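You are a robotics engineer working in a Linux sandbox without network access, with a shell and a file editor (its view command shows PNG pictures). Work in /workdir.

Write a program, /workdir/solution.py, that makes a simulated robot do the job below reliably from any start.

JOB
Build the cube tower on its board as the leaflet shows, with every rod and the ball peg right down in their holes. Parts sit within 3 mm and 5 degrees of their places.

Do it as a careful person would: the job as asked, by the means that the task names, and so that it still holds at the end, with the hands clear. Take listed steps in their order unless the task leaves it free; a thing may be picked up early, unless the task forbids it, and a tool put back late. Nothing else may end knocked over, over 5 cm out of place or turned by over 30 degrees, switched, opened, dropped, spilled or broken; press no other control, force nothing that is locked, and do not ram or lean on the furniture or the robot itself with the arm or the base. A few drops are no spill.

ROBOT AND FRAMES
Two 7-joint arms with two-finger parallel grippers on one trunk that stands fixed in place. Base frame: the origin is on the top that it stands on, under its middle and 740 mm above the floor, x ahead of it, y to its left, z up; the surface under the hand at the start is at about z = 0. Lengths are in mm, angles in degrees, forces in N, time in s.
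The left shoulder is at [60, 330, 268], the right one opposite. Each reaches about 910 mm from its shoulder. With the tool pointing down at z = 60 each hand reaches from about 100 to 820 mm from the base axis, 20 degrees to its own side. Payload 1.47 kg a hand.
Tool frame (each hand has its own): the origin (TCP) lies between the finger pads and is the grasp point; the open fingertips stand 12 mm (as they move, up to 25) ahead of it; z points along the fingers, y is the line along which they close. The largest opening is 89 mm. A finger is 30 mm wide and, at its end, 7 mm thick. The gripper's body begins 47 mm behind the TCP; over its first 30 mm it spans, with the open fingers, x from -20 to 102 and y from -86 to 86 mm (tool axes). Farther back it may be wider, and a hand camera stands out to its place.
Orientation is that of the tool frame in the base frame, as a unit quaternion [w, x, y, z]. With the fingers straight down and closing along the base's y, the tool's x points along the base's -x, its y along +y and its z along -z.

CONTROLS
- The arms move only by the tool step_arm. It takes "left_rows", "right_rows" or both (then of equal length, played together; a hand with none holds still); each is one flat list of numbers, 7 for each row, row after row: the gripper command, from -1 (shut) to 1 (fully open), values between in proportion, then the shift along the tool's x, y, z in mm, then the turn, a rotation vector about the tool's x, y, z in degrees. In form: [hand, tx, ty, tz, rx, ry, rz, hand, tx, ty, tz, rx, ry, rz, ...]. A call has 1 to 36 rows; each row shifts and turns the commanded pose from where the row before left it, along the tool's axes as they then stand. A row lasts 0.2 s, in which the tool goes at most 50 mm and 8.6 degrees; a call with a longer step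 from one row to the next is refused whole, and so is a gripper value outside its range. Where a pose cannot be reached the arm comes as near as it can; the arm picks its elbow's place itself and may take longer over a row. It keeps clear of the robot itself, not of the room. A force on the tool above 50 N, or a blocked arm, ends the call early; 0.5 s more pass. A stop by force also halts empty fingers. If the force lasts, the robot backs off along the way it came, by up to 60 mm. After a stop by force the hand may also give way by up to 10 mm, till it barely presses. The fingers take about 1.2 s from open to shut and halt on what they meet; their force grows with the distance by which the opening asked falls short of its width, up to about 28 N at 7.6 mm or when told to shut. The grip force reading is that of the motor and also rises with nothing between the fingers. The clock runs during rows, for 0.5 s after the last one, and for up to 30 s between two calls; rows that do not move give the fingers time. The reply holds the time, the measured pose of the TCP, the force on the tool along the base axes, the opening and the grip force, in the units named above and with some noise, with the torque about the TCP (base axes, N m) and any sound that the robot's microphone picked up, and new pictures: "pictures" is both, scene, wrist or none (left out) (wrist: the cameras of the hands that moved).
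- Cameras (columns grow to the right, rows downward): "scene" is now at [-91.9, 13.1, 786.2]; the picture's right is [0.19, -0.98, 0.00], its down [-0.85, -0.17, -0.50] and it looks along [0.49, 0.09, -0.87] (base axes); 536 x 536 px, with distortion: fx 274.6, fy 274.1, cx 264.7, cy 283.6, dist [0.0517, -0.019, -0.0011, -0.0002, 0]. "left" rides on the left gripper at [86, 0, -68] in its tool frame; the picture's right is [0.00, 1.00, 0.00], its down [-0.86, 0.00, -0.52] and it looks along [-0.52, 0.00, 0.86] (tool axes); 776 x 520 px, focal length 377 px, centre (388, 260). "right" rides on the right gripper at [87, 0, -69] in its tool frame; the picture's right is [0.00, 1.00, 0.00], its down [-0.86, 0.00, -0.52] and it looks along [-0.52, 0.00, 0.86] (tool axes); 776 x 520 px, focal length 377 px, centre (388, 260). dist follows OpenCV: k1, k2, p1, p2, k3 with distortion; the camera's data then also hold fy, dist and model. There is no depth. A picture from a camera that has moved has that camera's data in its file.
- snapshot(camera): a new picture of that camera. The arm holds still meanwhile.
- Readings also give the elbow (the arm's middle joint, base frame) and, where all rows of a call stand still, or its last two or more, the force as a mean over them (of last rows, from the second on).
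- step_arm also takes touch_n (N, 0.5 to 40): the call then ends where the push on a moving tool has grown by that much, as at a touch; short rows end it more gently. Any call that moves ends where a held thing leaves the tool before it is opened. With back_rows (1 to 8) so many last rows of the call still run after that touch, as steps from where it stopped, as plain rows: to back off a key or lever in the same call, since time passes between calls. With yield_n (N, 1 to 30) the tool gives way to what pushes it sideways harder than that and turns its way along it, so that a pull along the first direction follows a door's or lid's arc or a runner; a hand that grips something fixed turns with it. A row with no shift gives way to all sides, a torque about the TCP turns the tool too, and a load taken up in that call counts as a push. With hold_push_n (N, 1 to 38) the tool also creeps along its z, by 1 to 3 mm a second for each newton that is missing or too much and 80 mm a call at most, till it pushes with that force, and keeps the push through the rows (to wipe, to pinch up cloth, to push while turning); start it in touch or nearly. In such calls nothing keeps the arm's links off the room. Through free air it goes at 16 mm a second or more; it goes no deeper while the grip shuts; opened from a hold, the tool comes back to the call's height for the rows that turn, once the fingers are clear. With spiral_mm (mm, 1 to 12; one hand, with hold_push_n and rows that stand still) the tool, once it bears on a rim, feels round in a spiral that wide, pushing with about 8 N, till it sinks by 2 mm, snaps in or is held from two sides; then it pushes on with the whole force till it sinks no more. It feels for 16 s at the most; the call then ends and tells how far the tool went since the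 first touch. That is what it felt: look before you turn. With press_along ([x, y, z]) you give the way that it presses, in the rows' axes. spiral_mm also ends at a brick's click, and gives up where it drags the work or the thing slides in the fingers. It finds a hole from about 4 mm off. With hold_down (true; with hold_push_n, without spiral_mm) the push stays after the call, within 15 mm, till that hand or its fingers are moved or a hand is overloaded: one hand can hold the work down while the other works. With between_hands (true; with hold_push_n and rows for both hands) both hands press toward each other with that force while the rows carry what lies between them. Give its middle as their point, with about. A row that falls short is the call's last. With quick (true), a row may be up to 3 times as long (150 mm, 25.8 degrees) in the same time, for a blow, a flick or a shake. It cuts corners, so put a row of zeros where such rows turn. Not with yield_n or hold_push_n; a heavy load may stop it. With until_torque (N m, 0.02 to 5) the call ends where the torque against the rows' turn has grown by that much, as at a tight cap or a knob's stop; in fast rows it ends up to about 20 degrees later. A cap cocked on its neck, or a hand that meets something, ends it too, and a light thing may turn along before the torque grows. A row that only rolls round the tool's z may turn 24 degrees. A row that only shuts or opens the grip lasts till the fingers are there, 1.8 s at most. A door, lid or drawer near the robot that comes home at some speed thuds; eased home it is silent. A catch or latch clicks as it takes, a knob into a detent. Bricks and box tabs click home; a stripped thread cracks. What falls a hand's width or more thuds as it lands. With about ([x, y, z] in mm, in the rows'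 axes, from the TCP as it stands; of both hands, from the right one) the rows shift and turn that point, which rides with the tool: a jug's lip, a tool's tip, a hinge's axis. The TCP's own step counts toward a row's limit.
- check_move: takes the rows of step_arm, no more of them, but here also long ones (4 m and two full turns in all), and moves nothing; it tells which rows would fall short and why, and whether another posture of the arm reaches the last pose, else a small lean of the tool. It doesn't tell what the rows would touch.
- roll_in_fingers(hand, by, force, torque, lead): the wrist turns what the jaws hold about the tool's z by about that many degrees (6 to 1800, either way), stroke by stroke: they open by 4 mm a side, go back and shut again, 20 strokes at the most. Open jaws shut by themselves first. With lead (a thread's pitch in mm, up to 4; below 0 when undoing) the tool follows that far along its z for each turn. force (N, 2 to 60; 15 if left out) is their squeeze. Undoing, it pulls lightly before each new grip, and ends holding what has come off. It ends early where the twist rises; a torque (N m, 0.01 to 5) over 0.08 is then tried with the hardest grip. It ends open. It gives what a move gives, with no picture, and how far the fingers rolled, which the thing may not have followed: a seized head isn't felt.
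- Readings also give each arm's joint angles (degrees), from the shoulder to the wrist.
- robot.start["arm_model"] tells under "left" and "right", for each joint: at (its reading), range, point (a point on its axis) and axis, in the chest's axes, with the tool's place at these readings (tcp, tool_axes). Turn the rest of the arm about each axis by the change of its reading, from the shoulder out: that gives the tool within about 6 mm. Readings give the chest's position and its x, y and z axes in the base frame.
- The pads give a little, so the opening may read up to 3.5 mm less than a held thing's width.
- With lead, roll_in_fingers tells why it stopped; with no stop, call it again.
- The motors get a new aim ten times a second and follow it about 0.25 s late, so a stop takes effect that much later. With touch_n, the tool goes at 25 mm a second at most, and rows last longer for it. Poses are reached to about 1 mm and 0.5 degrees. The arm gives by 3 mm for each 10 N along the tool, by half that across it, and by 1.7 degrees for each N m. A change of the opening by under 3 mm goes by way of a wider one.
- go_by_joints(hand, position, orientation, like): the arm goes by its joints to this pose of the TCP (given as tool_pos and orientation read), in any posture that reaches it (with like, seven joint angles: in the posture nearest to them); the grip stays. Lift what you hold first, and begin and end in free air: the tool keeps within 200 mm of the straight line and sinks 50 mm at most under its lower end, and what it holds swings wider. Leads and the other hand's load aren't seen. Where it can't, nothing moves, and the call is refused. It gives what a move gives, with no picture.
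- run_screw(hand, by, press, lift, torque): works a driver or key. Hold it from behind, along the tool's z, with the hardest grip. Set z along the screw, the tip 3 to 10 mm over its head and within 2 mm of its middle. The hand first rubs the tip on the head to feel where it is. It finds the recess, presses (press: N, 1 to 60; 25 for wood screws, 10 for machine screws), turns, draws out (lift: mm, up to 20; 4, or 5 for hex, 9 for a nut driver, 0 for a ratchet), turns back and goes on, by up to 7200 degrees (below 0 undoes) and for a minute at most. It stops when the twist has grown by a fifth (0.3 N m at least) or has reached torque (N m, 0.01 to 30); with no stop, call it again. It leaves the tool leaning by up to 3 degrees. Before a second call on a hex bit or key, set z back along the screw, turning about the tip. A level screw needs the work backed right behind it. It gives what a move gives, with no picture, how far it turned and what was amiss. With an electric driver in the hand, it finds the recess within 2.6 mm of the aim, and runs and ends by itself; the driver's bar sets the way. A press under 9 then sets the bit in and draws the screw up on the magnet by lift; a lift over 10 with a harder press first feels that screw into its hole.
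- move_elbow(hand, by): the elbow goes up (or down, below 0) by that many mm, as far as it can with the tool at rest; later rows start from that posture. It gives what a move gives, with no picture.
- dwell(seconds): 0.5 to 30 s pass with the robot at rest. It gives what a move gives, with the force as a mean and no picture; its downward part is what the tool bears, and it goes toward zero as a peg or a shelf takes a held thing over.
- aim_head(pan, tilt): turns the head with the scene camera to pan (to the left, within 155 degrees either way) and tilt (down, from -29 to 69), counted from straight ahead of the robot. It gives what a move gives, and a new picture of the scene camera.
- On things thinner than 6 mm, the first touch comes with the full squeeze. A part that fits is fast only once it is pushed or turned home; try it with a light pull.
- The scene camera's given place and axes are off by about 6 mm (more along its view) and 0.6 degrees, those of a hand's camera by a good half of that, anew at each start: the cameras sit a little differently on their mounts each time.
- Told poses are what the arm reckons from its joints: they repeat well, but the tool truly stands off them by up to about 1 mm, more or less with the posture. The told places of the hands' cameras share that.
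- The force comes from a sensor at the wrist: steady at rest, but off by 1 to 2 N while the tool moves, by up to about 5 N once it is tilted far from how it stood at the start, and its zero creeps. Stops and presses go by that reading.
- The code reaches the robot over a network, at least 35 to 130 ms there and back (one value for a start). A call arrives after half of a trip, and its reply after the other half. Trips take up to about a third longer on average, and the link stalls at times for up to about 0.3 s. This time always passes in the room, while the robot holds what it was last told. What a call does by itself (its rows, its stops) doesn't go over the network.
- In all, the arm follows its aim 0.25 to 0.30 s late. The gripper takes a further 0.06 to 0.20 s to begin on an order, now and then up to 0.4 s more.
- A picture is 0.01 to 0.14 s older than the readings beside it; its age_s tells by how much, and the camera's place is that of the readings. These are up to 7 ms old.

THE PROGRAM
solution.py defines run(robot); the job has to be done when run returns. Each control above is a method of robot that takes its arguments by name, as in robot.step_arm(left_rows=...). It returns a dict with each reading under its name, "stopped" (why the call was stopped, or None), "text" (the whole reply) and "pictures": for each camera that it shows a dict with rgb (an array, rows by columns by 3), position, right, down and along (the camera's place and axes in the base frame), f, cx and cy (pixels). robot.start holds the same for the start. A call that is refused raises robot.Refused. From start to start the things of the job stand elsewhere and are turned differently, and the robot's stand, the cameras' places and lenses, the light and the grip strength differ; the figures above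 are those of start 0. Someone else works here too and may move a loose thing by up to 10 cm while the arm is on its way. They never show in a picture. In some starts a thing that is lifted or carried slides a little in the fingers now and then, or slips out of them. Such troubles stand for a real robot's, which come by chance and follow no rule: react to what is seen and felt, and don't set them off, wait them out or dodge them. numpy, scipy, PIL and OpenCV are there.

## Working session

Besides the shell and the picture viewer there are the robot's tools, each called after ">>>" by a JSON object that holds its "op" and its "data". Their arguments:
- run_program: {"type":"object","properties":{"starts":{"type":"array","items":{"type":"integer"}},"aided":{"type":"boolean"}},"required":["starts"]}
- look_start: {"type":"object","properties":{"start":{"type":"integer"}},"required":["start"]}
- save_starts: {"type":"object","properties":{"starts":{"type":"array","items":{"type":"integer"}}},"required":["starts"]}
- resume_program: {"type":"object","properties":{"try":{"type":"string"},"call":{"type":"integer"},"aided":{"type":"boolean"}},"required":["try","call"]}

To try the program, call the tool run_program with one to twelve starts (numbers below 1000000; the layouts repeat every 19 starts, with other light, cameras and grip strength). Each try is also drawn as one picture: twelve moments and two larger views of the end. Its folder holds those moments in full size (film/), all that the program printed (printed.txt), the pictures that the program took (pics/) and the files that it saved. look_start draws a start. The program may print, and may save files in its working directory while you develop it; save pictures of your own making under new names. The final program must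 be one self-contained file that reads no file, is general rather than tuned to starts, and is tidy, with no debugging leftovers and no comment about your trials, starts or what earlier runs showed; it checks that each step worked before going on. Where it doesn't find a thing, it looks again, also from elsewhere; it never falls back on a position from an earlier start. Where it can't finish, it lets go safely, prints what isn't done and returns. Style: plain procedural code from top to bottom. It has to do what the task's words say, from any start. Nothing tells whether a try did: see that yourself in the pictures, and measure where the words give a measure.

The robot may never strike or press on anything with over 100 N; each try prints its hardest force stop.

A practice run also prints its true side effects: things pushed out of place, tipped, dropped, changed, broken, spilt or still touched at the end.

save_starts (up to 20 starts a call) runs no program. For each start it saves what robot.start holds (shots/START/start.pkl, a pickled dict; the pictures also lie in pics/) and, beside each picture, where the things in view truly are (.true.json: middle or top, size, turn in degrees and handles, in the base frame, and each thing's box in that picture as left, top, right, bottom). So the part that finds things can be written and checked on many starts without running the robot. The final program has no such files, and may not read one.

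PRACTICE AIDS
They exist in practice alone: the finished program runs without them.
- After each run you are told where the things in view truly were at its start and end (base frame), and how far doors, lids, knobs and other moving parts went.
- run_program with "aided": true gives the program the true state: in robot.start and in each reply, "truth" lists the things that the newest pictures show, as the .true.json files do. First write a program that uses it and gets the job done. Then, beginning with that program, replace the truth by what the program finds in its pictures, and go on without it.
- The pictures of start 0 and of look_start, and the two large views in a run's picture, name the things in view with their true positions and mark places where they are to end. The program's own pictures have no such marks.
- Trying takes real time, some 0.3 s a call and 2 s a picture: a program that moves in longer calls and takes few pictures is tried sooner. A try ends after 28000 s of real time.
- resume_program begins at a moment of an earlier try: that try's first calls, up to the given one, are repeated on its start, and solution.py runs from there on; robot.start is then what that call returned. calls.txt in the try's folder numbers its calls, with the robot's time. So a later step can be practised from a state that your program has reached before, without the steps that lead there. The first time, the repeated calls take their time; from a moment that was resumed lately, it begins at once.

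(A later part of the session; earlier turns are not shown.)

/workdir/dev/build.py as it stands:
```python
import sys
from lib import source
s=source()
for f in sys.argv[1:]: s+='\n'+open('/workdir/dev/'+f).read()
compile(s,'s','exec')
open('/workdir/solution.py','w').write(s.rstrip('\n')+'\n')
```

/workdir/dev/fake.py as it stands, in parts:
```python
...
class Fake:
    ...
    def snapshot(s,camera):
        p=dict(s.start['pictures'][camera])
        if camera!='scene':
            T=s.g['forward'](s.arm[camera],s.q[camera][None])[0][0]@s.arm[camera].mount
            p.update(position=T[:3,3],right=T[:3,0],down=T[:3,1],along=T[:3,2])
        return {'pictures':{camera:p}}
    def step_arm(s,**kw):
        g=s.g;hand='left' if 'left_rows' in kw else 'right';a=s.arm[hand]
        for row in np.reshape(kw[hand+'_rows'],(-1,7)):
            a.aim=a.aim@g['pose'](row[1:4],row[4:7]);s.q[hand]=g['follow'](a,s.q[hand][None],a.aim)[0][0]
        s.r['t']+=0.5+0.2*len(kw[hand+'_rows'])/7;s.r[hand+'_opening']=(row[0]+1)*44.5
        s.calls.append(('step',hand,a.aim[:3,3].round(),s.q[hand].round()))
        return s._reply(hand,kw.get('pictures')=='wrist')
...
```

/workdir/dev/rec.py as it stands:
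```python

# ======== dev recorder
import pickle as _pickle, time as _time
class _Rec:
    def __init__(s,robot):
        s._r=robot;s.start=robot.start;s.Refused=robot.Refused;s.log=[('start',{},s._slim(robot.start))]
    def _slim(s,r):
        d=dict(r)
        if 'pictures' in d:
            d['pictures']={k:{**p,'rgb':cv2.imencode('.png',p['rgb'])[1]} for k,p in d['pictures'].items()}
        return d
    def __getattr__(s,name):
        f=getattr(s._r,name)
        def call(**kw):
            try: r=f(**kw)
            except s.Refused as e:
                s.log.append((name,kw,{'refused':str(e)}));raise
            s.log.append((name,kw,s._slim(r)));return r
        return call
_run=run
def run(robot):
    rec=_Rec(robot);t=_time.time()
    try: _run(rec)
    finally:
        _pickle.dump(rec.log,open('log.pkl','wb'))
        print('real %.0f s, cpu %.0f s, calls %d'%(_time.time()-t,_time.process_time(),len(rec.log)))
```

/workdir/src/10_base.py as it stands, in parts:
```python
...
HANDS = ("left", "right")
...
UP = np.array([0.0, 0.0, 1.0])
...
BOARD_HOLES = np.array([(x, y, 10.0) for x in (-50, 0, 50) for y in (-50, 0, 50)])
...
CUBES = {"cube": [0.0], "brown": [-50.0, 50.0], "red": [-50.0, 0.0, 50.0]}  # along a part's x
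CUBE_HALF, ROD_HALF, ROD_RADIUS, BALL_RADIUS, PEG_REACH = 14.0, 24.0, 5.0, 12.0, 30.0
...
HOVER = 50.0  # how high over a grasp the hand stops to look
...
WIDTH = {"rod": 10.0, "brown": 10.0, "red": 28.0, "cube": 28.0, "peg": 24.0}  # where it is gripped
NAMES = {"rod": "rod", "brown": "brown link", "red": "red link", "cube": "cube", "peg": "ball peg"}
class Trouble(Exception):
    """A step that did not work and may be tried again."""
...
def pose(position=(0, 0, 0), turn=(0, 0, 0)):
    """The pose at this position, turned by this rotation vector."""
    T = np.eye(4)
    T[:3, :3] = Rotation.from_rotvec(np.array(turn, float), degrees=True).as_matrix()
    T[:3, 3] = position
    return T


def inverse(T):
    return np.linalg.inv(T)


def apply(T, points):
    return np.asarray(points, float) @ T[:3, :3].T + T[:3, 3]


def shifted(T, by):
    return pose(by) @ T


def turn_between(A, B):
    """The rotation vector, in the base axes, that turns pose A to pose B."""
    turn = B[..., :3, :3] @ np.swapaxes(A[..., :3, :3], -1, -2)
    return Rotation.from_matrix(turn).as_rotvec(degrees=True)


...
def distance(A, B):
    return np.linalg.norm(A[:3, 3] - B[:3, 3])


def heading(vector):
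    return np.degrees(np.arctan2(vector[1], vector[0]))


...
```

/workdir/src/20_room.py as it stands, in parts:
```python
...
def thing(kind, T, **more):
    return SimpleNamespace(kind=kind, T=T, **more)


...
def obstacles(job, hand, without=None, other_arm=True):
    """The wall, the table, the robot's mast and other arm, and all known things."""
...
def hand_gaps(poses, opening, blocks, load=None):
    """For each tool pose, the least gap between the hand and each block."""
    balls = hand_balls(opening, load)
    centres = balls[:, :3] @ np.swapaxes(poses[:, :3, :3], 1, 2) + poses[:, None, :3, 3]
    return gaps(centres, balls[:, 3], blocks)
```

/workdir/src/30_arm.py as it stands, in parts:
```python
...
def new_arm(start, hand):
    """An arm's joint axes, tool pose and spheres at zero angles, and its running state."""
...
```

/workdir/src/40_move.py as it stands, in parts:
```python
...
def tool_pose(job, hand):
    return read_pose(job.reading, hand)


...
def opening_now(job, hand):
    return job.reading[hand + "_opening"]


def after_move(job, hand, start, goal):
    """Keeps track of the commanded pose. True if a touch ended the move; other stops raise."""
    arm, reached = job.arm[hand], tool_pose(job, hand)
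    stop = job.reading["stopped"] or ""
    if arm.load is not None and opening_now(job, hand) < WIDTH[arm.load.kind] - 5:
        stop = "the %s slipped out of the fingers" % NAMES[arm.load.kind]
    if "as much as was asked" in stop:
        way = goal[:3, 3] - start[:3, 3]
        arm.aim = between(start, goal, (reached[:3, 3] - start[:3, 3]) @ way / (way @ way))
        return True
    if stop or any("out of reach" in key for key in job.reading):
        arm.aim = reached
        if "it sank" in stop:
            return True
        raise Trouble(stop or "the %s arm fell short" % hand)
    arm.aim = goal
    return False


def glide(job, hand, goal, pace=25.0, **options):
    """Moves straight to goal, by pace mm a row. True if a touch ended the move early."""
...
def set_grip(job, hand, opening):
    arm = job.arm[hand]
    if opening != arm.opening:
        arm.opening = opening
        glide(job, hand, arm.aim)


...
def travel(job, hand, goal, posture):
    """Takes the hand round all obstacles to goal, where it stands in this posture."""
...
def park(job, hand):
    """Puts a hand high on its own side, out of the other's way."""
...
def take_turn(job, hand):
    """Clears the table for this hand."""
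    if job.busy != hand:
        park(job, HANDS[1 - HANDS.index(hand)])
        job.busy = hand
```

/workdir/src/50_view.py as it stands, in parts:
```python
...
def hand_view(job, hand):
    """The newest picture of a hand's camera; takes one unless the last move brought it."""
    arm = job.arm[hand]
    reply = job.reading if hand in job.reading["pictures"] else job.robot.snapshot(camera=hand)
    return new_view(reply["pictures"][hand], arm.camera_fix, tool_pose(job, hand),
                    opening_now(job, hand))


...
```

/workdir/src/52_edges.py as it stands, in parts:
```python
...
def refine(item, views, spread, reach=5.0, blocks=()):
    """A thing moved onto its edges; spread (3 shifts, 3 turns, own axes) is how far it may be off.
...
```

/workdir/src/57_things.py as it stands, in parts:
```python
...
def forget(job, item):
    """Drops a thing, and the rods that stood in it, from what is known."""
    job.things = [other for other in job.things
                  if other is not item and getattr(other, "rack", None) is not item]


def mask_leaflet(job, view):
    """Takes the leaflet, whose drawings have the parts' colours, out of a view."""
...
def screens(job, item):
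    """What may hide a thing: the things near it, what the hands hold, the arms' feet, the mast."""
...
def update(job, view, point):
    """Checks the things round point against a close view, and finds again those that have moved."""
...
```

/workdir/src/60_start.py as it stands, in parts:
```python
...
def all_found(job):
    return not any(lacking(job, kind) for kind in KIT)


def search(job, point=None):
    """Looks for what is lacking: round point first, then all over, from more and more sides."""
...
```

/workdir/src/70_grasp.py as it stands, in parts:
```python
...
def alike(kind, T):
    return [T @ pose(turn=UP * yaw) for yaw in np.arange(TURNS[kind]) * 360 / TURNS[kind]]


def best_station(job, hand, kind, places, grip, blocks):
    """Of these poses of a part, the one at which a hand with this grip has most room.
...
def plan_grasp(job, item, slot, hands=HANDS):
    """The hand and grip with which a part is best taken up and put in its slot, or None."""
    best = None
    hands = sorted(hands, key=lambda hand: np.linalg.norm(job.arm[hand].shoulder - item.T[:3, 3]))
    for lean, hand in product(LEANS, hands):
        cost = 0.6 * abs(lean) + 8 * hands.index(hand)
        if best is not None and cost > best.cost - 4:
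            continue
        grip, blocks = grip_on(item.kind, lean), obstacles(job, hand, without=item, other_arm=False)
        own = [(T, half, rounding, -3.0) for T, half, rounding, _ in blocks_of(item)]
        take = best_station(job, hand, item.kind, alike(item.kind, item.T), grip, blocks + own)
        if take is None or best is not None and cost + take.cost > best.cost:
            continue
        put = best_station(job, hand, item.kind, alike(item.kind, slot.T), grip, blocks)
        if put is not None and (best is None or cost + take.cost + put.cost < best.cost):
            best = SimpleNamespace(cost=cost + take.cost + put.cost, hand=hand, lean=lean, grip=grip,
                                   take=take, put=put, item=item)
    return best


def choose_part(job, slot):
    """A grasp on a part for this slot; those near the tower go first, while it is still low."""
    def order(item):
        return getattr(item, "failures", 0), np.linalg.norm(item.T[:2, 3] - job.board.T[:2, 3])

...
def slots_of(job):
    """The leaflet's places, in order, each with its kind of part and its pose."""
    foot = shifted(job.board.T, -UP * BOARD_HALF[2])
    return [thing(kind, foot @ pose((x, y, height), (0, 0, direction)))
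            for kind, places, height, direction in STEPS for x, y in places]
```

```bash
cd /workdir; python3 - <<'E'
p='/workdir/src/70_grasp.py';s=open(p).read()
s=s.replace("obstacles(job, hand, without=item, other_arm=False)","obstacles(job, hand, item, other_arm=job.busy == hand)")
open(p,'w').write(s)
E
cat > src/80_build.py <<'E'
# ---------------------------------------------------------------- taking up and putting in

def known(job, item):
    return any(other is item for other in job.things)


def nearest_alike(kind, T, like):
    """Of the poses in which a part at T looks the same, the one that is turned least from like."""
    if kind not in CUBES:
        return shifted(like, T[:3, 3] - like[:3, 3])
    return min(alike(kind, T), key=lambda other: np.linalg.norm(turn_between(other, like)))


def take(job, plan):
    """Takes a part up, after a close look at it and at what lies round it."""
    hand, item, arm = plan.hand, plan.item, job.arm[plan.hand]
    set_grip(job, hand, plan.take.opening)
    travel(job, hand, shifted(plan.take.place @ plan.grip, UP * HOVER), plan.take.posture)
    update(job, mask_leaflet(job, hand_view(job, hand)), item.T[:3, 3])
    if not known(job, item):
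        raise Trouble("the %s is no longer where it was" % NAMES[item.kind])
    place = nearest_alike(item.kind, item.T, plan.take.place)
    goal = place @ plan.grip
    column = np.array([shifted(goal, UP * height) for height in (0, 12, 25, HOVER)])
    if distance(place, plan.take.place) > 12 \
            or hand_gaps(column, arm.opening, obstacles(job, hand, item)).min() < -1.2:
        raise Trouble("things round the %s have moved" % NAMES[item.kind])
    glide(job, hand, shifted(goal, UP * (HOVER - 5)))
    if glide(job, hand, goal, pace=5, touch_n=6):
        raise Trouble("the fingers met something on their way to the %s" % NAMES[item.kind])
    set_grip(job, hand, 0.0)
    if not -3.5 < opening_now(job, hand) - WIDTH[item.kind] < 1.5:
        set_grip(job, hand, plan.take.opening)
        raise Trouble("the fingers did not close on the %s" % NAMES[item.kind])
    slack = apply(inverse(tool_pose(job, hand)), place[:3, 3]) - inverse(plan.grip)[:3, 3]
    arm.load = thing(item.kind, shifted(inverse(plan.grip), slack * (1, 0, 1)))
    forget(job, item)
    DEBUG(job, hand, "shut")
    glide(job, hand, shifted(goal, UP * 16), pace=6)
    glide(job, hand, shifted(goal, UP * HOVER), pace=15)


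def check_load(job, hand, view):
    """Measures how the held part sits in the fingers, in case it has slid."""
    load = job.arm[hand].load
    fit = refine(thing(load.kind, view.tool @ load.T), [view], [2, 0.3, 2, 0.7, 3, 0.5], 4)
    moved = inverse(view.tool @ load.T) @ fit.T
    print("   load", moved[:3, 3].round(1), turn_between(np.eye(4), moved).round(1), round(fit.support, 2), round(fit.share, 2))
    if fit.support > 0.5 and load.kind in CUBES:
        load.T = inverse(view.tool) @ fit.T


def holes_of(item):
    """Where the upper holes of the board, a link or the cube are."""
    if item.kind == "board":
        return apply(item.T, BOARD_HOLES)
    return apply(item.T, [(x, 0, CUBE_HALF) for x in CUBES[item.kind]])


def seat_of(job, place, kind, view):
    """The pose at which a part fits the tower as it stands in this view."""
    ends = [-50, 50] if kind in ("red", "brown") else [0]
    wanted, found = apply(place, np.outer(ends, (1, 0, 0))), []
    carriers = [job.board] + [item for item in job.built if item.kind in CUBES]
    for point in wanted:
        def off(item):
            return np.linalg.norm(holes_of(item)[:, :2] - point[:2], axis=1)

        carrier = [item for item in carriers if off(item).min() < 12][-1]
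        fit = refine(carrier, [view], [1.5, 1.5, 0.7, 0.4, 0.4, 0.7], 3, screens(job, carrier))
        hole = holes_of(fit if fit.support > 0.55 else carrier)[off(carrier).argmin()]
        print("   seat", (hole - point)[:2].round(1), (fit.T[:3, 3] - carrier.T[:3, 3]).round(1), round(fit.support, 2), round(fit.share, 2))
        found.append(hole)
    turn = heading(found[-1] - found[0]) - heading(wanted[-1] - wanted[0]) if len(ends) > 1 else 0
    return shifted(place @ pose(turn=UP * turn), (np.mean(found, 0) - place[:3, 3]) * (1, 1, 0))


def feel_for_hole(job, hand):
    """Presses lightly and feels round in a spiral till the part sinks."""
    arm = job.arm[hand]
    job.reading = job.robot.step_arm(
        **{hand + "_rows": [-1.0, 0, 0, 0, 0, 0, 0] * 3}, hold_push_n=8, spiral_mm=4,
        press_along=(-arm.aim[2, :3]).tolist())
    arm.aim = tool_pose(job, hand)
    print("   spiral", job.reading["stopped"])
    if opening_now(job, hand) < WIDTH[arm.load.kind] - 5:
        raise Trouble("the %s slipped out of the fingers" % NAMES[arm.load.kind])


def press_home(job, hand):
    """Pushes down by small steps till the part bears."""
    free = job.reading[hand + "_force"][2]
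    for _ in range(4):
        glide(job, hand, shifted(job.arm[hand].aim, -1.3 * UP))
        if job.reading[hand + "_force"][2] - free > 6:
            return


def put_in(job, hand, slot):
    """Puts the held part into its slot and lets go; gives the pose at which it is left."""
    arm, kind = job.arm[hand], slot.kind
    put = best_station(job, hand, kind, alike(kind, slot.T), inverse(arm.load.T), obstacles(job, hand))
    if put is None:
        raise Trouble("no room to put the %s in as it is held" % NAMES[kind])
    travel(job, hand, shifted(put.place @ inverse(arm.load.T), UP * 26), put.posture)

    def height():
        return (tool_pose(job, hand) @ arm.load.T)[2, 3] - slot.T[2, 3]

    for _ in range(3):
        view = hand_view(job, hand)
        check_load(job, hand, view)
        place = seat_of(job, put.place, kind, view)
        goal = place @ inverse(arm.load.T)
        glide(job, hand, shifted(goal, UP * 19))
        glide(job, hand, shifted(goal, -UP * 5), pace=3, touch_n=5)
        print("   touch at %.1f" % height(), job.reading[hand + "_force"])
        if height() > 4.5:
            feel_for_hole(job, hand)
        if height() < 4.5:
            press_home(job, hand)
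            print("   pressed at %.1f" % height(), job.reading[hand + "_force"])
            arm.load = None
            set_grip(job, hand, put.opening)
            glide(job, hand, shifted(arm.aim, UP * HOVER), pace=12)
            return place
        glide(job, hand, shifted(arm.aim, UP * (26 - height())), pace=6)
    raise Trouble("the %s does not go into its place" % NAMES[kind])


def confirm(job, hand, slot, place):
    """Looks at the part that was just put in, and counts it as built if it sits right."""
    item = thing(slot.kind, place)
    spread = [1.5, 1.5, 2, 1.5, 1.5, 1.5] if slot.kind in CUBES else [0.5, 0.5, 2, 1, 1, 0.01]
    fit = refine(item, [hand_view(job, hand)], spread, 3, screens(job, item))
    print("   built", (fit.T[:3, 3] - slot.T[:3, 3]).round(1), turn_between(place, fit.T).round(1), round(fit.support, 2), round(fit.share, 2))
    job.built.append(fit if fit.support > 0.5 and slot.kind in CUBES else item)


def back_off(job):
    """After a trouble: notes a part that is gone from the fingers, and lifts the hand clear."""
    hand = job.busy
    arm, where = job.arm[hand], tool_pose(job, hand)[:3, 3]
    if arm.load is not None and opening_now(job, hand) < WIDTH[arm.load.kind] - 5:
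        arm.load = None
    if hand_gaps(arm.aim[None], arm.opening, obstacles(job, hand), arm.load).min() < 15:
        glide(job, hand, shifted(arm.aim, UP * HOVER), pace=10)
    if not all_found(job):
        if arm.load is None:
            set_grip(job, hand, 89.0)
        search(job, where)


def fill(job, slot):
    """Fills one slot of the tower, trying again after each trouble."""
    for _ in range(6):
        plan = None
        try:
            if job.arm[job.busy].load is None:
                plan = choose_part(job, slot)
                if plan is not None and plan.hand != job.busy:
                    take_turn(job, plan.hand)
                    plan = plan_grasp(job, plan.item, slot, [plan.hand])
                if plan is None:
                    raise Trouble("no %s within reach" % NAMES[slot.kind])
                print(slot.kind, plan.hand, plan.lean, plan.item.T[:3, 3].round(1), job.reading["t"])
                take(job, plan)
            confirm(job, job.busy, slot, put_in(job, job.busy, slot))
            return
        except Trouble as trouble:
            print("Trying again:", trouble)
            if plan is not None:
                plan.item.failures = getattr(plan.item, "failures", 0) + 1
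            back_off(job)
    raise Trouble("a %s could not be put in" % NAMES[slot.kind])


def run(robot):
    job = SimpleNamespace(robot=robot, reading=robot.start, things=[], built=[], unseen=[], busy=None,
                          board=None, arm={hand: new_arm(robot.start, hand) for hand in HANDS})
    try:
        learn_table(job)
        for slot in slots_of(job):
            fill(job, slot)
    except Trouble as trouble:
        print("Not finished:", trouble)
    park(job, job.busy)
E
cat > dev/dbg.py <<'E'
def DEBUG(job,hand,tag):
    job.robot.snapshot(camera=hand)
E
cd dev; python3 - <<'E'
p='rec.py';s=open(p).read()
s=s.replace("""            s.log.append((name,kw,s._slim(r)));return r""","""            s.log.append((name,kw,s._slim(r)));s.log[-1][2]['where']=[fr.name for fr in _tb.extract_stack()[:-1]]
            if s.job is not None: s.log[-1][2]['job']=s._state()
            return r""")
s=s.replace("import pickle as _pickle, time as _time","import pickle as _pickle, time as _time, traceback as _tb")
s=s.replace("s._r=robot;","s.job=None;s._r=robot;")
s=s.replace("    def __getattr__","""    def _state(s):
        j=s.job
        return dict(things=[(i.kind,i.T.copy()) for i in j.things],built=[(i.kind,i.T.copy()) for i in j.built],wall=getattr(j,'wall',None),
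                    fix={h:a.camera_fix for h,a in j.arm.items()},load={h:a.load and (a.load.kind,a.load.T.copy()) for h,a in j.arm.items()})
    def __getattr__""")
s=s.replace("_run=run\n","""_run=run
_learn=learn_table
def learn_table(job):
    job.robot.job=job;_learn(job)
""")
open(p,'w').write(s)
E
python3 build.py dbg.py rec.py
```

```text
(no output)
```

>>> {"op": "run_program", "data": {"starts": [29,30], "aided": true}}

```text
start 29: the program ran to its end; ended at 562 s after 404 calls; force stops 0; side effects: none; picture: runs/007_start29/film.png
truly, at the start (base frame, mm): silver rod middle [348.0, 184.0, 32.0], turned -92.0 degrees; brown two-cube link middle [437.0, 123.0, 14.0], turned -103.0 degrees; brown two-cube link middle [510.0, 65.0, 14.0], turned -81.0 degrees; silver rod middle [346.0, 140.0, 32.0], turned -92.0 degrees; silver rod middle [344.0, 96.0, 32.0], turned -92.0 degrees; red three-cube link middle [472.0, -324.0, 14.0], turned 15.0 degrees; red three-cube link middle [348.0, -454.0, 14.0], turned -2.0 degrees; silver rod middle [244.0, -343.0, 32.0], turned -77.0 degrees; red three-cube link middle [463.0, -233.0, 14.0], turned 32.0 degrees; brown cube middle [310.0, 308.0, 14.0], turned 100.0 degrees; yellow ball peg middle [287.0, -333.0, 29.0], turned -77.0 degrees; rod rack middle [324.0, 141.0, 10.0], turned -92.0 degrees; tower board middle [335.0, -80.0, 10.0], turned -90.0 degrees; rod rack middle [256.0, -295.0, 10.0], turned -77.0 degrees; leaflet middle [661.0, -80.0, 133.0], turned -87.0 degrees
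truly, at the end (base frame, mm): silver rod middle [336.0, -30.0, 141.0], turned -120.0 degrees; brown two-cube link middle [385.0, -80.0, 60.0], turned -90.0 degrees; brown two-cube link middle [285.0, -80.0, 60.0], turned -90.0 degrees; silver rod middle [285.0, -130.0, 33.0], turned -80.0 degrees; red three-cube link middle [336.0, -130.0, 114.0], turned 0.0 degrees; red three-cube link middle [336.0, -80.0, 168.0], turned 90.0 degrees; red three-cube link middle [336.0, -30.0, 114.0], turned 0.0 degrees; brown cube middle [336.0, -80.0, 222.0], turned 0.0 degrees; yellow ball peg middle [336.0, -80.0, 245.0], turned -60.0 degrees; rod rack middle [324.0, 141.0, 10.0], turned -92.0 degrees; rod rack middle [256.0, -295.0, 10.0], turned -77.0 degrees
 load [ 0.4 -0.5  0.4] [ 0.4 -0.7 -0. ] 1.0 0.54
   seat [0.1 1. ] [ 0.  -0.3  0.2] 0.67 0.7
   touch at -0.8 [0.2, 0.3, 1.1]
   pressed at -1.3 [0.3, 1.4, 8.7]
   built [ 0.3  0.6 -1.2] [-0.1 -0.   0. ] 0.92 1.0
red right 0 [ 462.8 -231.3   13.3] 322.9
   load [ 0.5 -0.1  0.6] [0.3 0.7 0. ] 0.79 0.87
   seat [-0.6 -1.7] [-1.2 -3.  -0.2] 0.87 0.89
   seat [ 0.5 -0.2] [ 0.2 -1.8  0.5] 0.75 1.0
   touch at -0.1 [0.2, -0.3, 1.2]
   pressed at -0.7 [0.1, -0.6, 7.7]
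   built [ 0.4  0.6 -0.9] [ 0.3  0.6 -0.8] 0.77 1.0
red right 0 [ 471.8 -324.8   12.9] 351.2
   load [0.4 0.  0.5] [0.4 1.1 0. ] 0.8 0.87
   seat [-0.6  1.8] [-1.   0.4 -0.6] 0.77 0.87
   seat [0.9 0.7] [ 0.5 -0.7  0.8] 0.73 1.0
   touch at -0.3 [0.1, -0.2, 1.1]
   pressed at -0.2 [0.0, -0.7, 8.1]
   built [ 0.6  0.7 -1.2] [0.3 0.6 0.7] 0.79 1.0
rod left 0 [348.  184.   31.4] 379.4
   load [ 0.4 -0.3  1.2] [ 0.4 -0.9 -0. ] 1.0 0.59
   seat [0.3 1.3] [-0.2  0.6 -0.4] 0.83 1.0
   touch at -1.8 [0.2, 0.3, 1.2]
   pressed at -1.8 [0.2, 0.6, 7.4]
   built [ 0.1  0.9 -1.2] [-0.3  0.2  0. ] 0.87 1.0
rod left 0 [303.3 186.1  30.5] 404.8
   load [ 0.2 -0.2  0.9] [ 0.4 -0.7 -0. ] 1.0 0.65
   seat [0.7 1.1] [-0.   0.3  0. ] 0.86 1.0
   touch at -1.2 [0.2, 0.5, 1.6]
   pressed at -1.7 [0.2, 0.8, 8.7]
   built [ 0.7  0.9 -1. ] [ 0. -0.  0.] 0.89 1.0
red right 0 [ 348.3 -453.3   13.1] 437.7
   load [-0.4 -0.3  0.6] [-0.4  0.4  0.1] 0.84 0.86
   seat [ 1.  -0.6] [ 0.2 -1.3  0.5] 0.89 0.59
   seat [0.8 0.3] [ 0.5 -0.4  0. ] 0.81 1.0
   touch at -0.2 [0.2, -0.1, 0.8]
   pressed at -0.7 [0.0, -0.6, 7.5]
   built [ 1.1  0.2 -0.9] [-0.4 -0.5 -0.2] 0.87 1.0
rod left 0 [ 244.5 -342.4   31.2] 466.4
   load [ 0.7 -0.2  0.4] [ 0.1 -0.9 -0. ] 1.0 0.59
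   seat [1.1 0.5] [-0.1  0.3  0. ] 0.83 0.87
   touch at -1.3 [0.2, 0.4, 1.7]
   pressed at -2.0 [0.2, 0.7, 8.4]
   built [ 0.9 -0.  -0.6] [0.  0.5 0. ] 0.89 1.0
cube right -12 [309.8 310.2  12.5] 500.3
Trying again: no free way for the right hand
cube left 12 [309.8 310.2  12.5] 500.3
   load [ 0.  -0.3  1.4] [ 0.2  0.3 -0. ] 0.85 0.59
   seat [1.2 0.9] [ 0.2  0.5 -1.6] 0.95 1.0
   touch at -1.3 [0.2, 0.7, 1.7]
   pressed at -2.0 [0.1, 0.8, 8.8]
   built [ 1.7  1.9 -2. ] [-0.6 -0.3 -0.2] 0.98 1.0
peg left 0 [ 287.3 -332.9   37.9] 531.2
   load [-0.3 -0.   0. ] [-0.1  0.3  0. ] 0.33 0.33
   seat [1.5 0.8] [-0.1 -1.2  0.2] 0.95 1.0
   touch at -1.3 [0.2, 0.7, 1.7]
   pressed at -2.0 [0.2, 0.6, 8.2]
   built [ 1.5  0.6 -0.9] [-0. -0. -0.] 0.75 1.0
real 762 s, cpu 36 s, calls 405

start 30: the program ran to its end; ended at 617 s after 420 calls; force stops 0; side effects: none; picture: runs/007_start30/film.png
truly, at the start (base frame, mm): silver rod middle [272.0, 180.0, 32.0], turned -105.0 degrees; silver rod middle [261.0, 138.0, 32.0], turned -105.0 degrees; silver rod middle [249.0, 95.0, 32.0], turned -105.0 degrees; silver rod middle [315.0, 169.0, 32.0], turned -105.0 degrees; brown two-cube link middle [410.0, 154.0, 14.0], turned -121.0 degrees; brown two-cube link middle [609.0, 202.0, 14.0], turned -106.0 degrees; silver rod middle [303.0, 126.0, 32.0], turned -105.0 degrees; silver rod middle [292.0, 84.0, 32.0], turned -105.0 degrees; silver rod middle [288.0, -223.0, 32.0], turned -96.0 degrees; silver rod middle [284.0, -266.0, 32.0], turned -96.0 degrees; red three-cube link middle [78.0, -180.0, 14.0], turned 114.0 degrees; red three-cube link middle [463.0, -233.0, 14.0], turned 85.0 degrees; silver rod middle [279.0, -310.0, 32.0], turned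 -96.0 degrees; silver rod middle [332.0, -227.0, 32.0], turned -96.0 degrees; red three-cube link middle [503.0, -28.0, 14.0], turned 85.0 degrees; silver rod middle [327.0, -271.0, 32.0], turned -96.0 degrees
truly, at the end (base frame, mm): silver rod middle [336.0, -79.0, 180.0], turned -138.0 degrees; silver rod middle [286.0, -129.0, 72.0], turned -127.0 degrees; brown two-cube link middle [398.0, -81.0, 34.0], turned 90.0 degrees; brown two-cube link middle [298.0, -83.0, 34.0], turned 90.0 degrees; silver rod middle [287.0, -30.0, 72.0], turned -126.0 degrees; silver rod middle [279.0, -36.0, 33.0], turned -124.0 degrees; silver rod middle [379.0, -136.0, 33.0], turned -90.0 degrees; silver rod middle [387.0, -30.0, 72.0], turned -65.0 degrees; red three-cube link middle [336.0, -80.0, 153.0], turned 89.0 degrees; red three-cube link middle [336.0, -130.0, 99.0], turned 0.0 degrees; silver rod middle [379.0, -36.0, 33.0], turned -85.0 degrees; red three-cube link middle [337.0, -30.0, 99.0], turned 0.0 degrees; silver rod middle [279.0, -136.0, 33.0], turned -59.0 degrees; brown cube middle [336.0, -79.0, 207.0], turned 1.0 degrees; yellow ball peg middle [336.0, -79.0, 231.0], turned -59.0 degrees; rod rack middle [282.0, 132.0, 10.0], turned -105.0 degrees
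 -0.3, 0.0]
   built [0.5 0.4 0. ] [ 0.  0. -0.] 0.32 1.0
rod left 0 [260.  137.9  30.1] 347.0
   load [-0.2 -0.4  0.5] [-0. -1.  0.] 0.94 0.63
   seat [0. 0.] [ 0.1 -1.5  0.5] 0.14 0.69
   touch at -5.0 [0.4, -0.6, 0.1]
   pressed at -10.3 [0.3, -0.2, 0.2]
   built [0.4 0.3 1. ] [ 0.2 -0.4 -0. ] 0.4 1.0
red right 0 [504.9 -26.7  13.6] 376.4
   load [ 0.5 -0.6  0.1] [ 0.4  0.3 -0.2] 0.79 0.86
   seat [0. 0.] [-2.8 -0.2  0.7] 0.27 0.89
   seat [0. 0.] [0.4 0.8 0.7] 0.18 1.0
   touch at -4.9 [-0.2, -0.2, -0.9]
   pressed at -9.9 [0.0, -0.2, -1.2]
   built [ 0.1 -0.1  0.1] [1.4 0.6 0.1] 0.24 1.0
red right 0 [ 463.4 -232.5   13.1] 403.9
   load [ 0.2 -0.3 -3.6] [ 0.3  1.  -0.2] 0.78 0.88
   seat [0. 0.] [-2.9 -0.3  0.3] 0.32 0.84
   seat [0. 0.] [-0.2 -0.1 -1. ] 0.1 1.0
   touch at -5.2 [0.2, 0.1, -0.8]
   pressed at -10.0 [0.0, 0.2, -0.8]
   built [ 0.1 -0.6  0.7] [5.1 2.8 0. ] 0.34 1.0
rod left 0 [ 277.5 -310.6   30.8] 436.3
   load [ 0.5 -0.6 -0.2] [ 0.2 -0.8 -0. ] 1.0 0.59
   seat [0. 0.] [ 0.9 -0.1 -1. ] 0.25 1.0
   touch at -5.1 [0.3, -0.5, 0.8]
   pressed at -10.8 [0.3, -0.3, 0.4]
   built [ 0.5 -0.  -2.6] [-0.1  1.2  0. ] 0.53 1.0
rod left 0 [314.6 168.3  31. ] 465.8
   load [ 2.  -0.   1.4] [ 0.3 -2.3  0. ] 0.91 0.59
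   seat [0. 0.] [ 0.5 -0.3 -0.5] 0.28 1.0
   touch at -5.0 [0.6, -0.8, 0.3]
   pressed at -10.3 [0.2, -0.7, 0.4]
   built [ 0.1 -0.   1.2] [-0.2  0.1  0. ] 0.55 1.0
red right 12 [  78.  -179.3   13.3] 497.9
   load [-0.5 -0.6  0.2] [-0.4 -0.1 -0.3] 0.82 0.83
   seat [0. 0.] [ 0.9 -1.2  1. ] 0.18 0.9
   seat [-0.  0.] [ 0.5 -0.1  1. ] 0.27 1.0
   touch at -4.2 [0.0, 0.1, -1.1]
   pressed at -9.3 [-0.2, 0.0, -1.0]
   built [-0.1  0.8  3.3] [-0.8 -6.  -0.9] 0.23 1.0
rod right 0 [271.4 180.5  30.7] 524.9
   load [ 1.8 -0.2  1.9] [ 0.4 -0.2  0. ] 0.97 0.57
   seat [0. 0.] [-0.9 -0.5 -1.1] 0.24 0.94
   touch at -5.3 [0.1, -0.1, -0.6]
   pressed at -9.6 [-0.3, 0.1, -0.7]
   built [ 0.7 -0.8 -0.2] [-1.  -0.6  0. ] 0.42 1.0
cube left 0 [376.9 296.1  12.6] 557.8
   load [ 0.7 -0.4  0.9] [ 0.1 -1.6 -0.1] 1.0 0.57
   seat [0. 0.] [ 0.8 -1.3  0. ] 0.33 1.0
   touch at -5.6 [0.6, -1.2, 0.2]
   pressed at -10.5 [0.1, -0.4, 0.3]
   built [ 1.2  1.2 -2.9] [ 1.9 -0.7 -0.7] 0.33 1.0
peg right 0 [ 322.3 -314.9   36.3] 588.0
   load [-0.5 -0.2  0.1] [-0.5  0.5  0. ] 0.33 0.44
   seat [0. 0.] [-2.  -2.1 -0.1] 0.32 1.0
   touch at -5.0 [0.0, -0.4, -0.7]
   pressed at -10.6 [0.1, -0.1, -0.8]
   built [0. 0. 0.] [0. 0. 0.] 0.0 1.0
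real 811 s, cpu 29 s, calls 421
```

```bash
cd /workdir; ls; ls src dev runs; wc -l src/*.py; cat runs/007_start30/printed.txt | head -150
```

```text
dev
pics
runs
shots
solution.py
src
start0
v
dev:
build.py
cal.pkl
dbg.py
exp1.py
exp2.py
exp3.py
fake.py
kin0.py
layouts.pkl
lib.py
mont.py
ortho0.py
rec.py
t1.py
t_cal.py
t_det.py
t_fake.py
t_fing.py
t_h.py
t_j.py
t_leaf0.py
t_leaf1.py
t_occ.py
t_plan.py
t_scene.py
t_wall.py

runs:
002_start14
003_start2
004_start2
005_start0
005_start1
005_start15
005_start5
006_start20
006_start21
006_start22
006_start23
006_start25
006_start26
006_start27
006_start28
007_start29
007_start30

src:
10_base.py
20_room.py
30_arm.py
40_move.py
50_view.py
52_edges.py
55_match.py
57_things.py
60_start.py
70_grasp.py
80_build.py
  114 src/10_base.py
  114 src/20_room.py
  179 src/30_arm.py
  130 src/40_move.py
  112 src/50_view.py
  150 src/52_edges.py
  123 src/55_match.py
  153 src/57_things.py
  121 src/60_start.py
   85 src/70_grasp.py
  187 src/80_build.py
 1468 total
rod right 0 [ 332.  -225.8   30.5] 53.3
   load [ 1.2 -0.4  1.8] [ 0.4 -0.5 -0. ] 0.97 0.57
   seat [-0.7 -0.3] [-0.6 -0.4 -0.4] 0.85 0.45
   touch at 7.4 [-0.3, -0.3, 0.2]
   spiral stopped in row 3 (right hand): it sank and bears again, or is held from two sides; the commanded pose is now the measured one
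   pressed at -1.4 [-2.8, -3.2, 9.5]
   built [-0.4 -0.3 -0.6] [-0.1  0.6  0. ] 0.95 1.0
rod right 0 [ 288.1 -222.9   30.7] 87.3
   load [-0.1 -0.4  1.8] [ 0.5  0.3 -0. ] 1.0 0.57
   seat [ 0.5 -0.1] [0.7 0.1 0.2] 0.83 0.8
   touch at -1.0 [0.4, 0.6, 0.9]
   pressed at -1.1 [-3.5, -2.1, 10.3]
   built [ 0.6 -0.3  0.2] [-0.2  0.4 -0. ] 0.95 1.0
rod left 0 [290.8  83.7  30. ] 113.5
   load [-0.  -0.4  0.4] [ 0.2 -0.9  0. ] 0.94 0.59
   seat [-0.6 -0.3] [-0.7 -0.4  0.3] 0.99 0.79
   touch at 8.2 [0.3, 0.1, 1.2]
   spiral stopped in row 3 (left hand): it sank and bears again, or is held from two sides; the commanded pose is now the measured one
   pressed at -0.9 [-1.9, 3.2, 10.6]
   built [-0.6 -0.2 -0.2] [ 0.  -0.1  0. ] 0.92 1.0
rod right 0 [ 327.9 -271.8   30.9] 144.3
   load [ 0.1 -0.4  1. ] [ 0.2 -0.6 -0. ] 1.0 0.61
   seat [ 0.4 -0.4] [ 0.4 -0.5 -0.3] 0.95 0.65
   touch at 7.6 [0.2, -0.2, -0.3]
   spiral None
   pressed at -2.5 [3.6, -7.8, 16.5]
   built [ 0.3 -0.6  2. ] [-0.4 -0.4  0. ] 0.48 1.0
brown left 0 [411.  153.7  13.2] 180.6
   load [-0.3 -0.5 -0.7] [ 0.4 -0.1 -0.1] 0.91 0.53
   seat [-0. -0.] [-0.1  1.6 -0.3] 0.1 1.0
   seat [0. 0.] [-0.1  1.6 -0.3] 0.1 1.0
   touch at 9.7 [0.0, -0.4, 0.9]
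   spiral stopped in row 3 (left hand): it sank and bears again, or is held from two sides; the commanded pose is now the measured one
   pressed at 0.7 [1.8, -1.0, 4.9]
   built [ 1.5 -1.7 -0. ] [ 0.1 -1.9  0.2] 0.26 1.0
brown left 0 [610.4 202.5  13.9] 222.4
   load [-0.3 -0.5  0.3] [0.  0.1 0.1] 0.89 0.52
   seat [0. 0.] [0.9 0.2 0.1] 0.14 1.0
   seat [0. 0.] [0.9 0.2 0.1] 0.14 1.0
   touch at 10.1 [0.2, -0.4, 0.8]
   spiral stopped in row 3 (left hand): it sank and bears again, or is held from two sides; the commanded pose is now the measured one
   load [ 0.8 -0.   1.1] [-0.  -1.7 -0.1] 0.22 0.51
   seat [0. 0.] [-0.9  1.   0.7] 0.16 1.0
   seat [0. 0.] [-0.9  1.   0.7] 0.16 1.0
   touch at 5.1 [0.7, -1.1, 0.6]
   spiral stopped in row 3 (left hand): it sank and bears again, or is held from two sides; the commanded pose is now the measured one
   pressed at -9.0 [2.3, -0.5, 6.8]
   built [ 2.2  0.1 -1.2] [-0.1 -0.3  1. ] 0.27 0.97
rod left 0 [ 283.4 -266.6   30.8] 272.1
   load [-0.1 -0.4  0.4] [ 0.2 -0.9  0. ] 0.93 0.56
   seat [0. 0.] [-0.1  0.3  0. ] 0.08 1.0
   touch at -5.4 [0.4, -0.5, 0.3]
   pressed at -9.9 [0.3, -0.4, 0.5]
   built [0.1 0.3 0. ] [ 0.1 -0.1 -0. ] 0.29 1.0
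rod left 0 [247.3  94.8  30.5] 296.9
   load [-0.1 -0.4  0.1] [ 0.2 -1.1  0. ] 0.97 0.57
   seat [0. 0.] [-0.4  0.2 -0.8] 0.17 0.71
   touch at -5.2 [0.6, -0.4, 0.4]
   pressed at -10.6 [0.2, -0.1, 0.2]
   built [0.6 0.6 0. ] [ 0.1 -0.2 -0. ] 0.34 1.0
rod left 0 [303.2 126.3  31.2] 320.1
   load [-0.2 -0.1  1.2] [ 0.3 -0.9  0. ] 1.0 0.61
   seat [-0.  0.] [-0.5 -1.3  0.6] 0.12 0.91
   touch at -5.1 [0.2, -0.3, 0.4]
   pressed at -10.4 [0.3, -0.3, 0.0]
   built [0.5 0.4 0. ] [ 0.  0. -0.] 0.32 1.0
rod left 0 [260.  137.9  30.1] 347.0
   load [-0.2 -0.4  0.5] [-0. -1.  0.] 0.94 0.63
   seat [0. 0.] [ 0.1 -1.5  0.5] 0.14 0.69
   touch at -5.0 [0.4, -0.6, 0.1]
   pressed at -10.3 [0.3, -0.2, 0.2]
   built [0.4 0.3 1. ] [ 0.2 -0.4 -0. ] 0.4 1.0
red right 0 [504.9 -26.7  13.6] 376.4
   load [ 0.5 -0.6  0.1] [ 0.4  0.3 -0.2] 0.79 0.86
   seat [0. 0.] [-2.8 -0.2  0.7] 0.27 0.89
   seat [0. 0.] [0.4 0.8 0.7] 0.18 1.0
   touch at -4.9 [-0.2, -0.2, -0.9]
   pressed at -9.9 [0.0, -0.2, -1.2]
   built [ 0.1 -0.1  0.1] [1.4 0.6 0.1] 0.24 1.0
red right 0 [ 463.4 -232.5   13.1] 403.9
   load [ 0.2 -0.3 -3.6] [ 0.3  1.  -0.2] 0.78 0.88
   seat [0. 0.] [-2.9 -0.3  0.3] 0.32 0.84
   seat [0. 0.] [-0.2 -0.1 -1. ] 0.1 1.0
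   touch at -5.2 [0.2, 0.1, -0.8]
   pressed at -10.0 [0.0, 0.2, -0.8]
   built [ 0.1 -0.6  0.7] [5.1 2.8 0. ] 0.34 1.0
rod left 0 [ 277.5 -310.6   30.8] 436.3
   load [ 0.5 -0.6 -0.2] [ 0.2 -0.8 -0. ] 1.0 0.59
   seat [0. 0.] [ 0.9 -0.1 -1. ] 0.25 1.0
   touch at -5.1 [0.3, -0.5, 0.8]
   pressed at -10.8 [0.3, -0.3, 0.4]
   built [ 0.5 -0.  -2.6] [-0.1  1.2  0. ] 0.53 1.0
rod left 0 [314.6 168.3  31. ] 465.8
   load [ 2.  -0.   1.4] [ 0.3 -2.3  0. ] 0.91 0.59
   seat [0. 0.] [ 0.5 -0.3 -0.5] 0.28 1.0
   touch at -5.0 [0.6, -0.8, 0.3]
   pressed at -10.3 [0.2, -0.7, 0.4]
   built [ 0.1 -0.   1.2] [-0.2  0.1  0. ] 0.55 1.0
red right 12 [  78.  -179.3   13.3] 497.9
   load [-0.5 -0.6  0.2] [-0.4 -0.1 -0.3] 0.82 0.83
   seat [0. 0.] [ 0.9 -1.2  1. ] 0.18 0.9
   seat [-0.  0.] [ 0.5 -0.1  1. ] 0.27 1.0
   touch at -4.2 [0.0, 0.1, -1.1]
   pressed at -9.3 [-0.2, 0.0, -1.0]
   built [-0.1  0.8  3.3] [-0.8 -6.  -0.9] 0.23 1.0
rod right 0 [271.4 180.5  30.7] 524.9
   load [ 1.8 -0.2  1.9] [ 0.4 -0.2  0. ] 0.97 0.57
   seat [0. 0.] [-0.9 -0.5 -1.1] 0.24 0.94
   touch at -5.3 [0.1, -0.1, -0.6]
   pressed at -9.6 [-0.3, 0.1, -0.7]
   built [ 0.7 -0.8 -0.2] [-1.  -0.6  0. ] 0.42 1.0
cube left 0 [376.9 296.1  12.6] 557.8
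   load [ 0.7 -0.4  0.9] [ 0.1 -1.6 -0.1] 1.0 0.57
   seat [0. 0.] [ 0.8 -1.3  0. ] 0.33 1.0
   touch at -5.6 [0.6, -1.2, 0.2]
   pressed at -10.5 [0.1, -0.4, 0.3]
   built [ 1.2  1.2 -2.9] [ 1.9 -0.7 -0.7] 0.33 1.0
peg right 0 [ 322.3 -314.9   36.3] 588.0
   load [-0.5 -0.2  0.1] [-0.5  0.5  0. ] 0.33 0.44
   seat [0. 0.] [-2.  -2.1 -0.1] 0.32 1.0
   touch at -5.0 [0.0, -0.4, -0.7]
   pressed at -10.6 [0.1, -0.1, -0.8]
   built [0. 0. 0.] [0. 0. 0.] 0.0 1.0
real 811 s, cpu 29 s, calls 421
```

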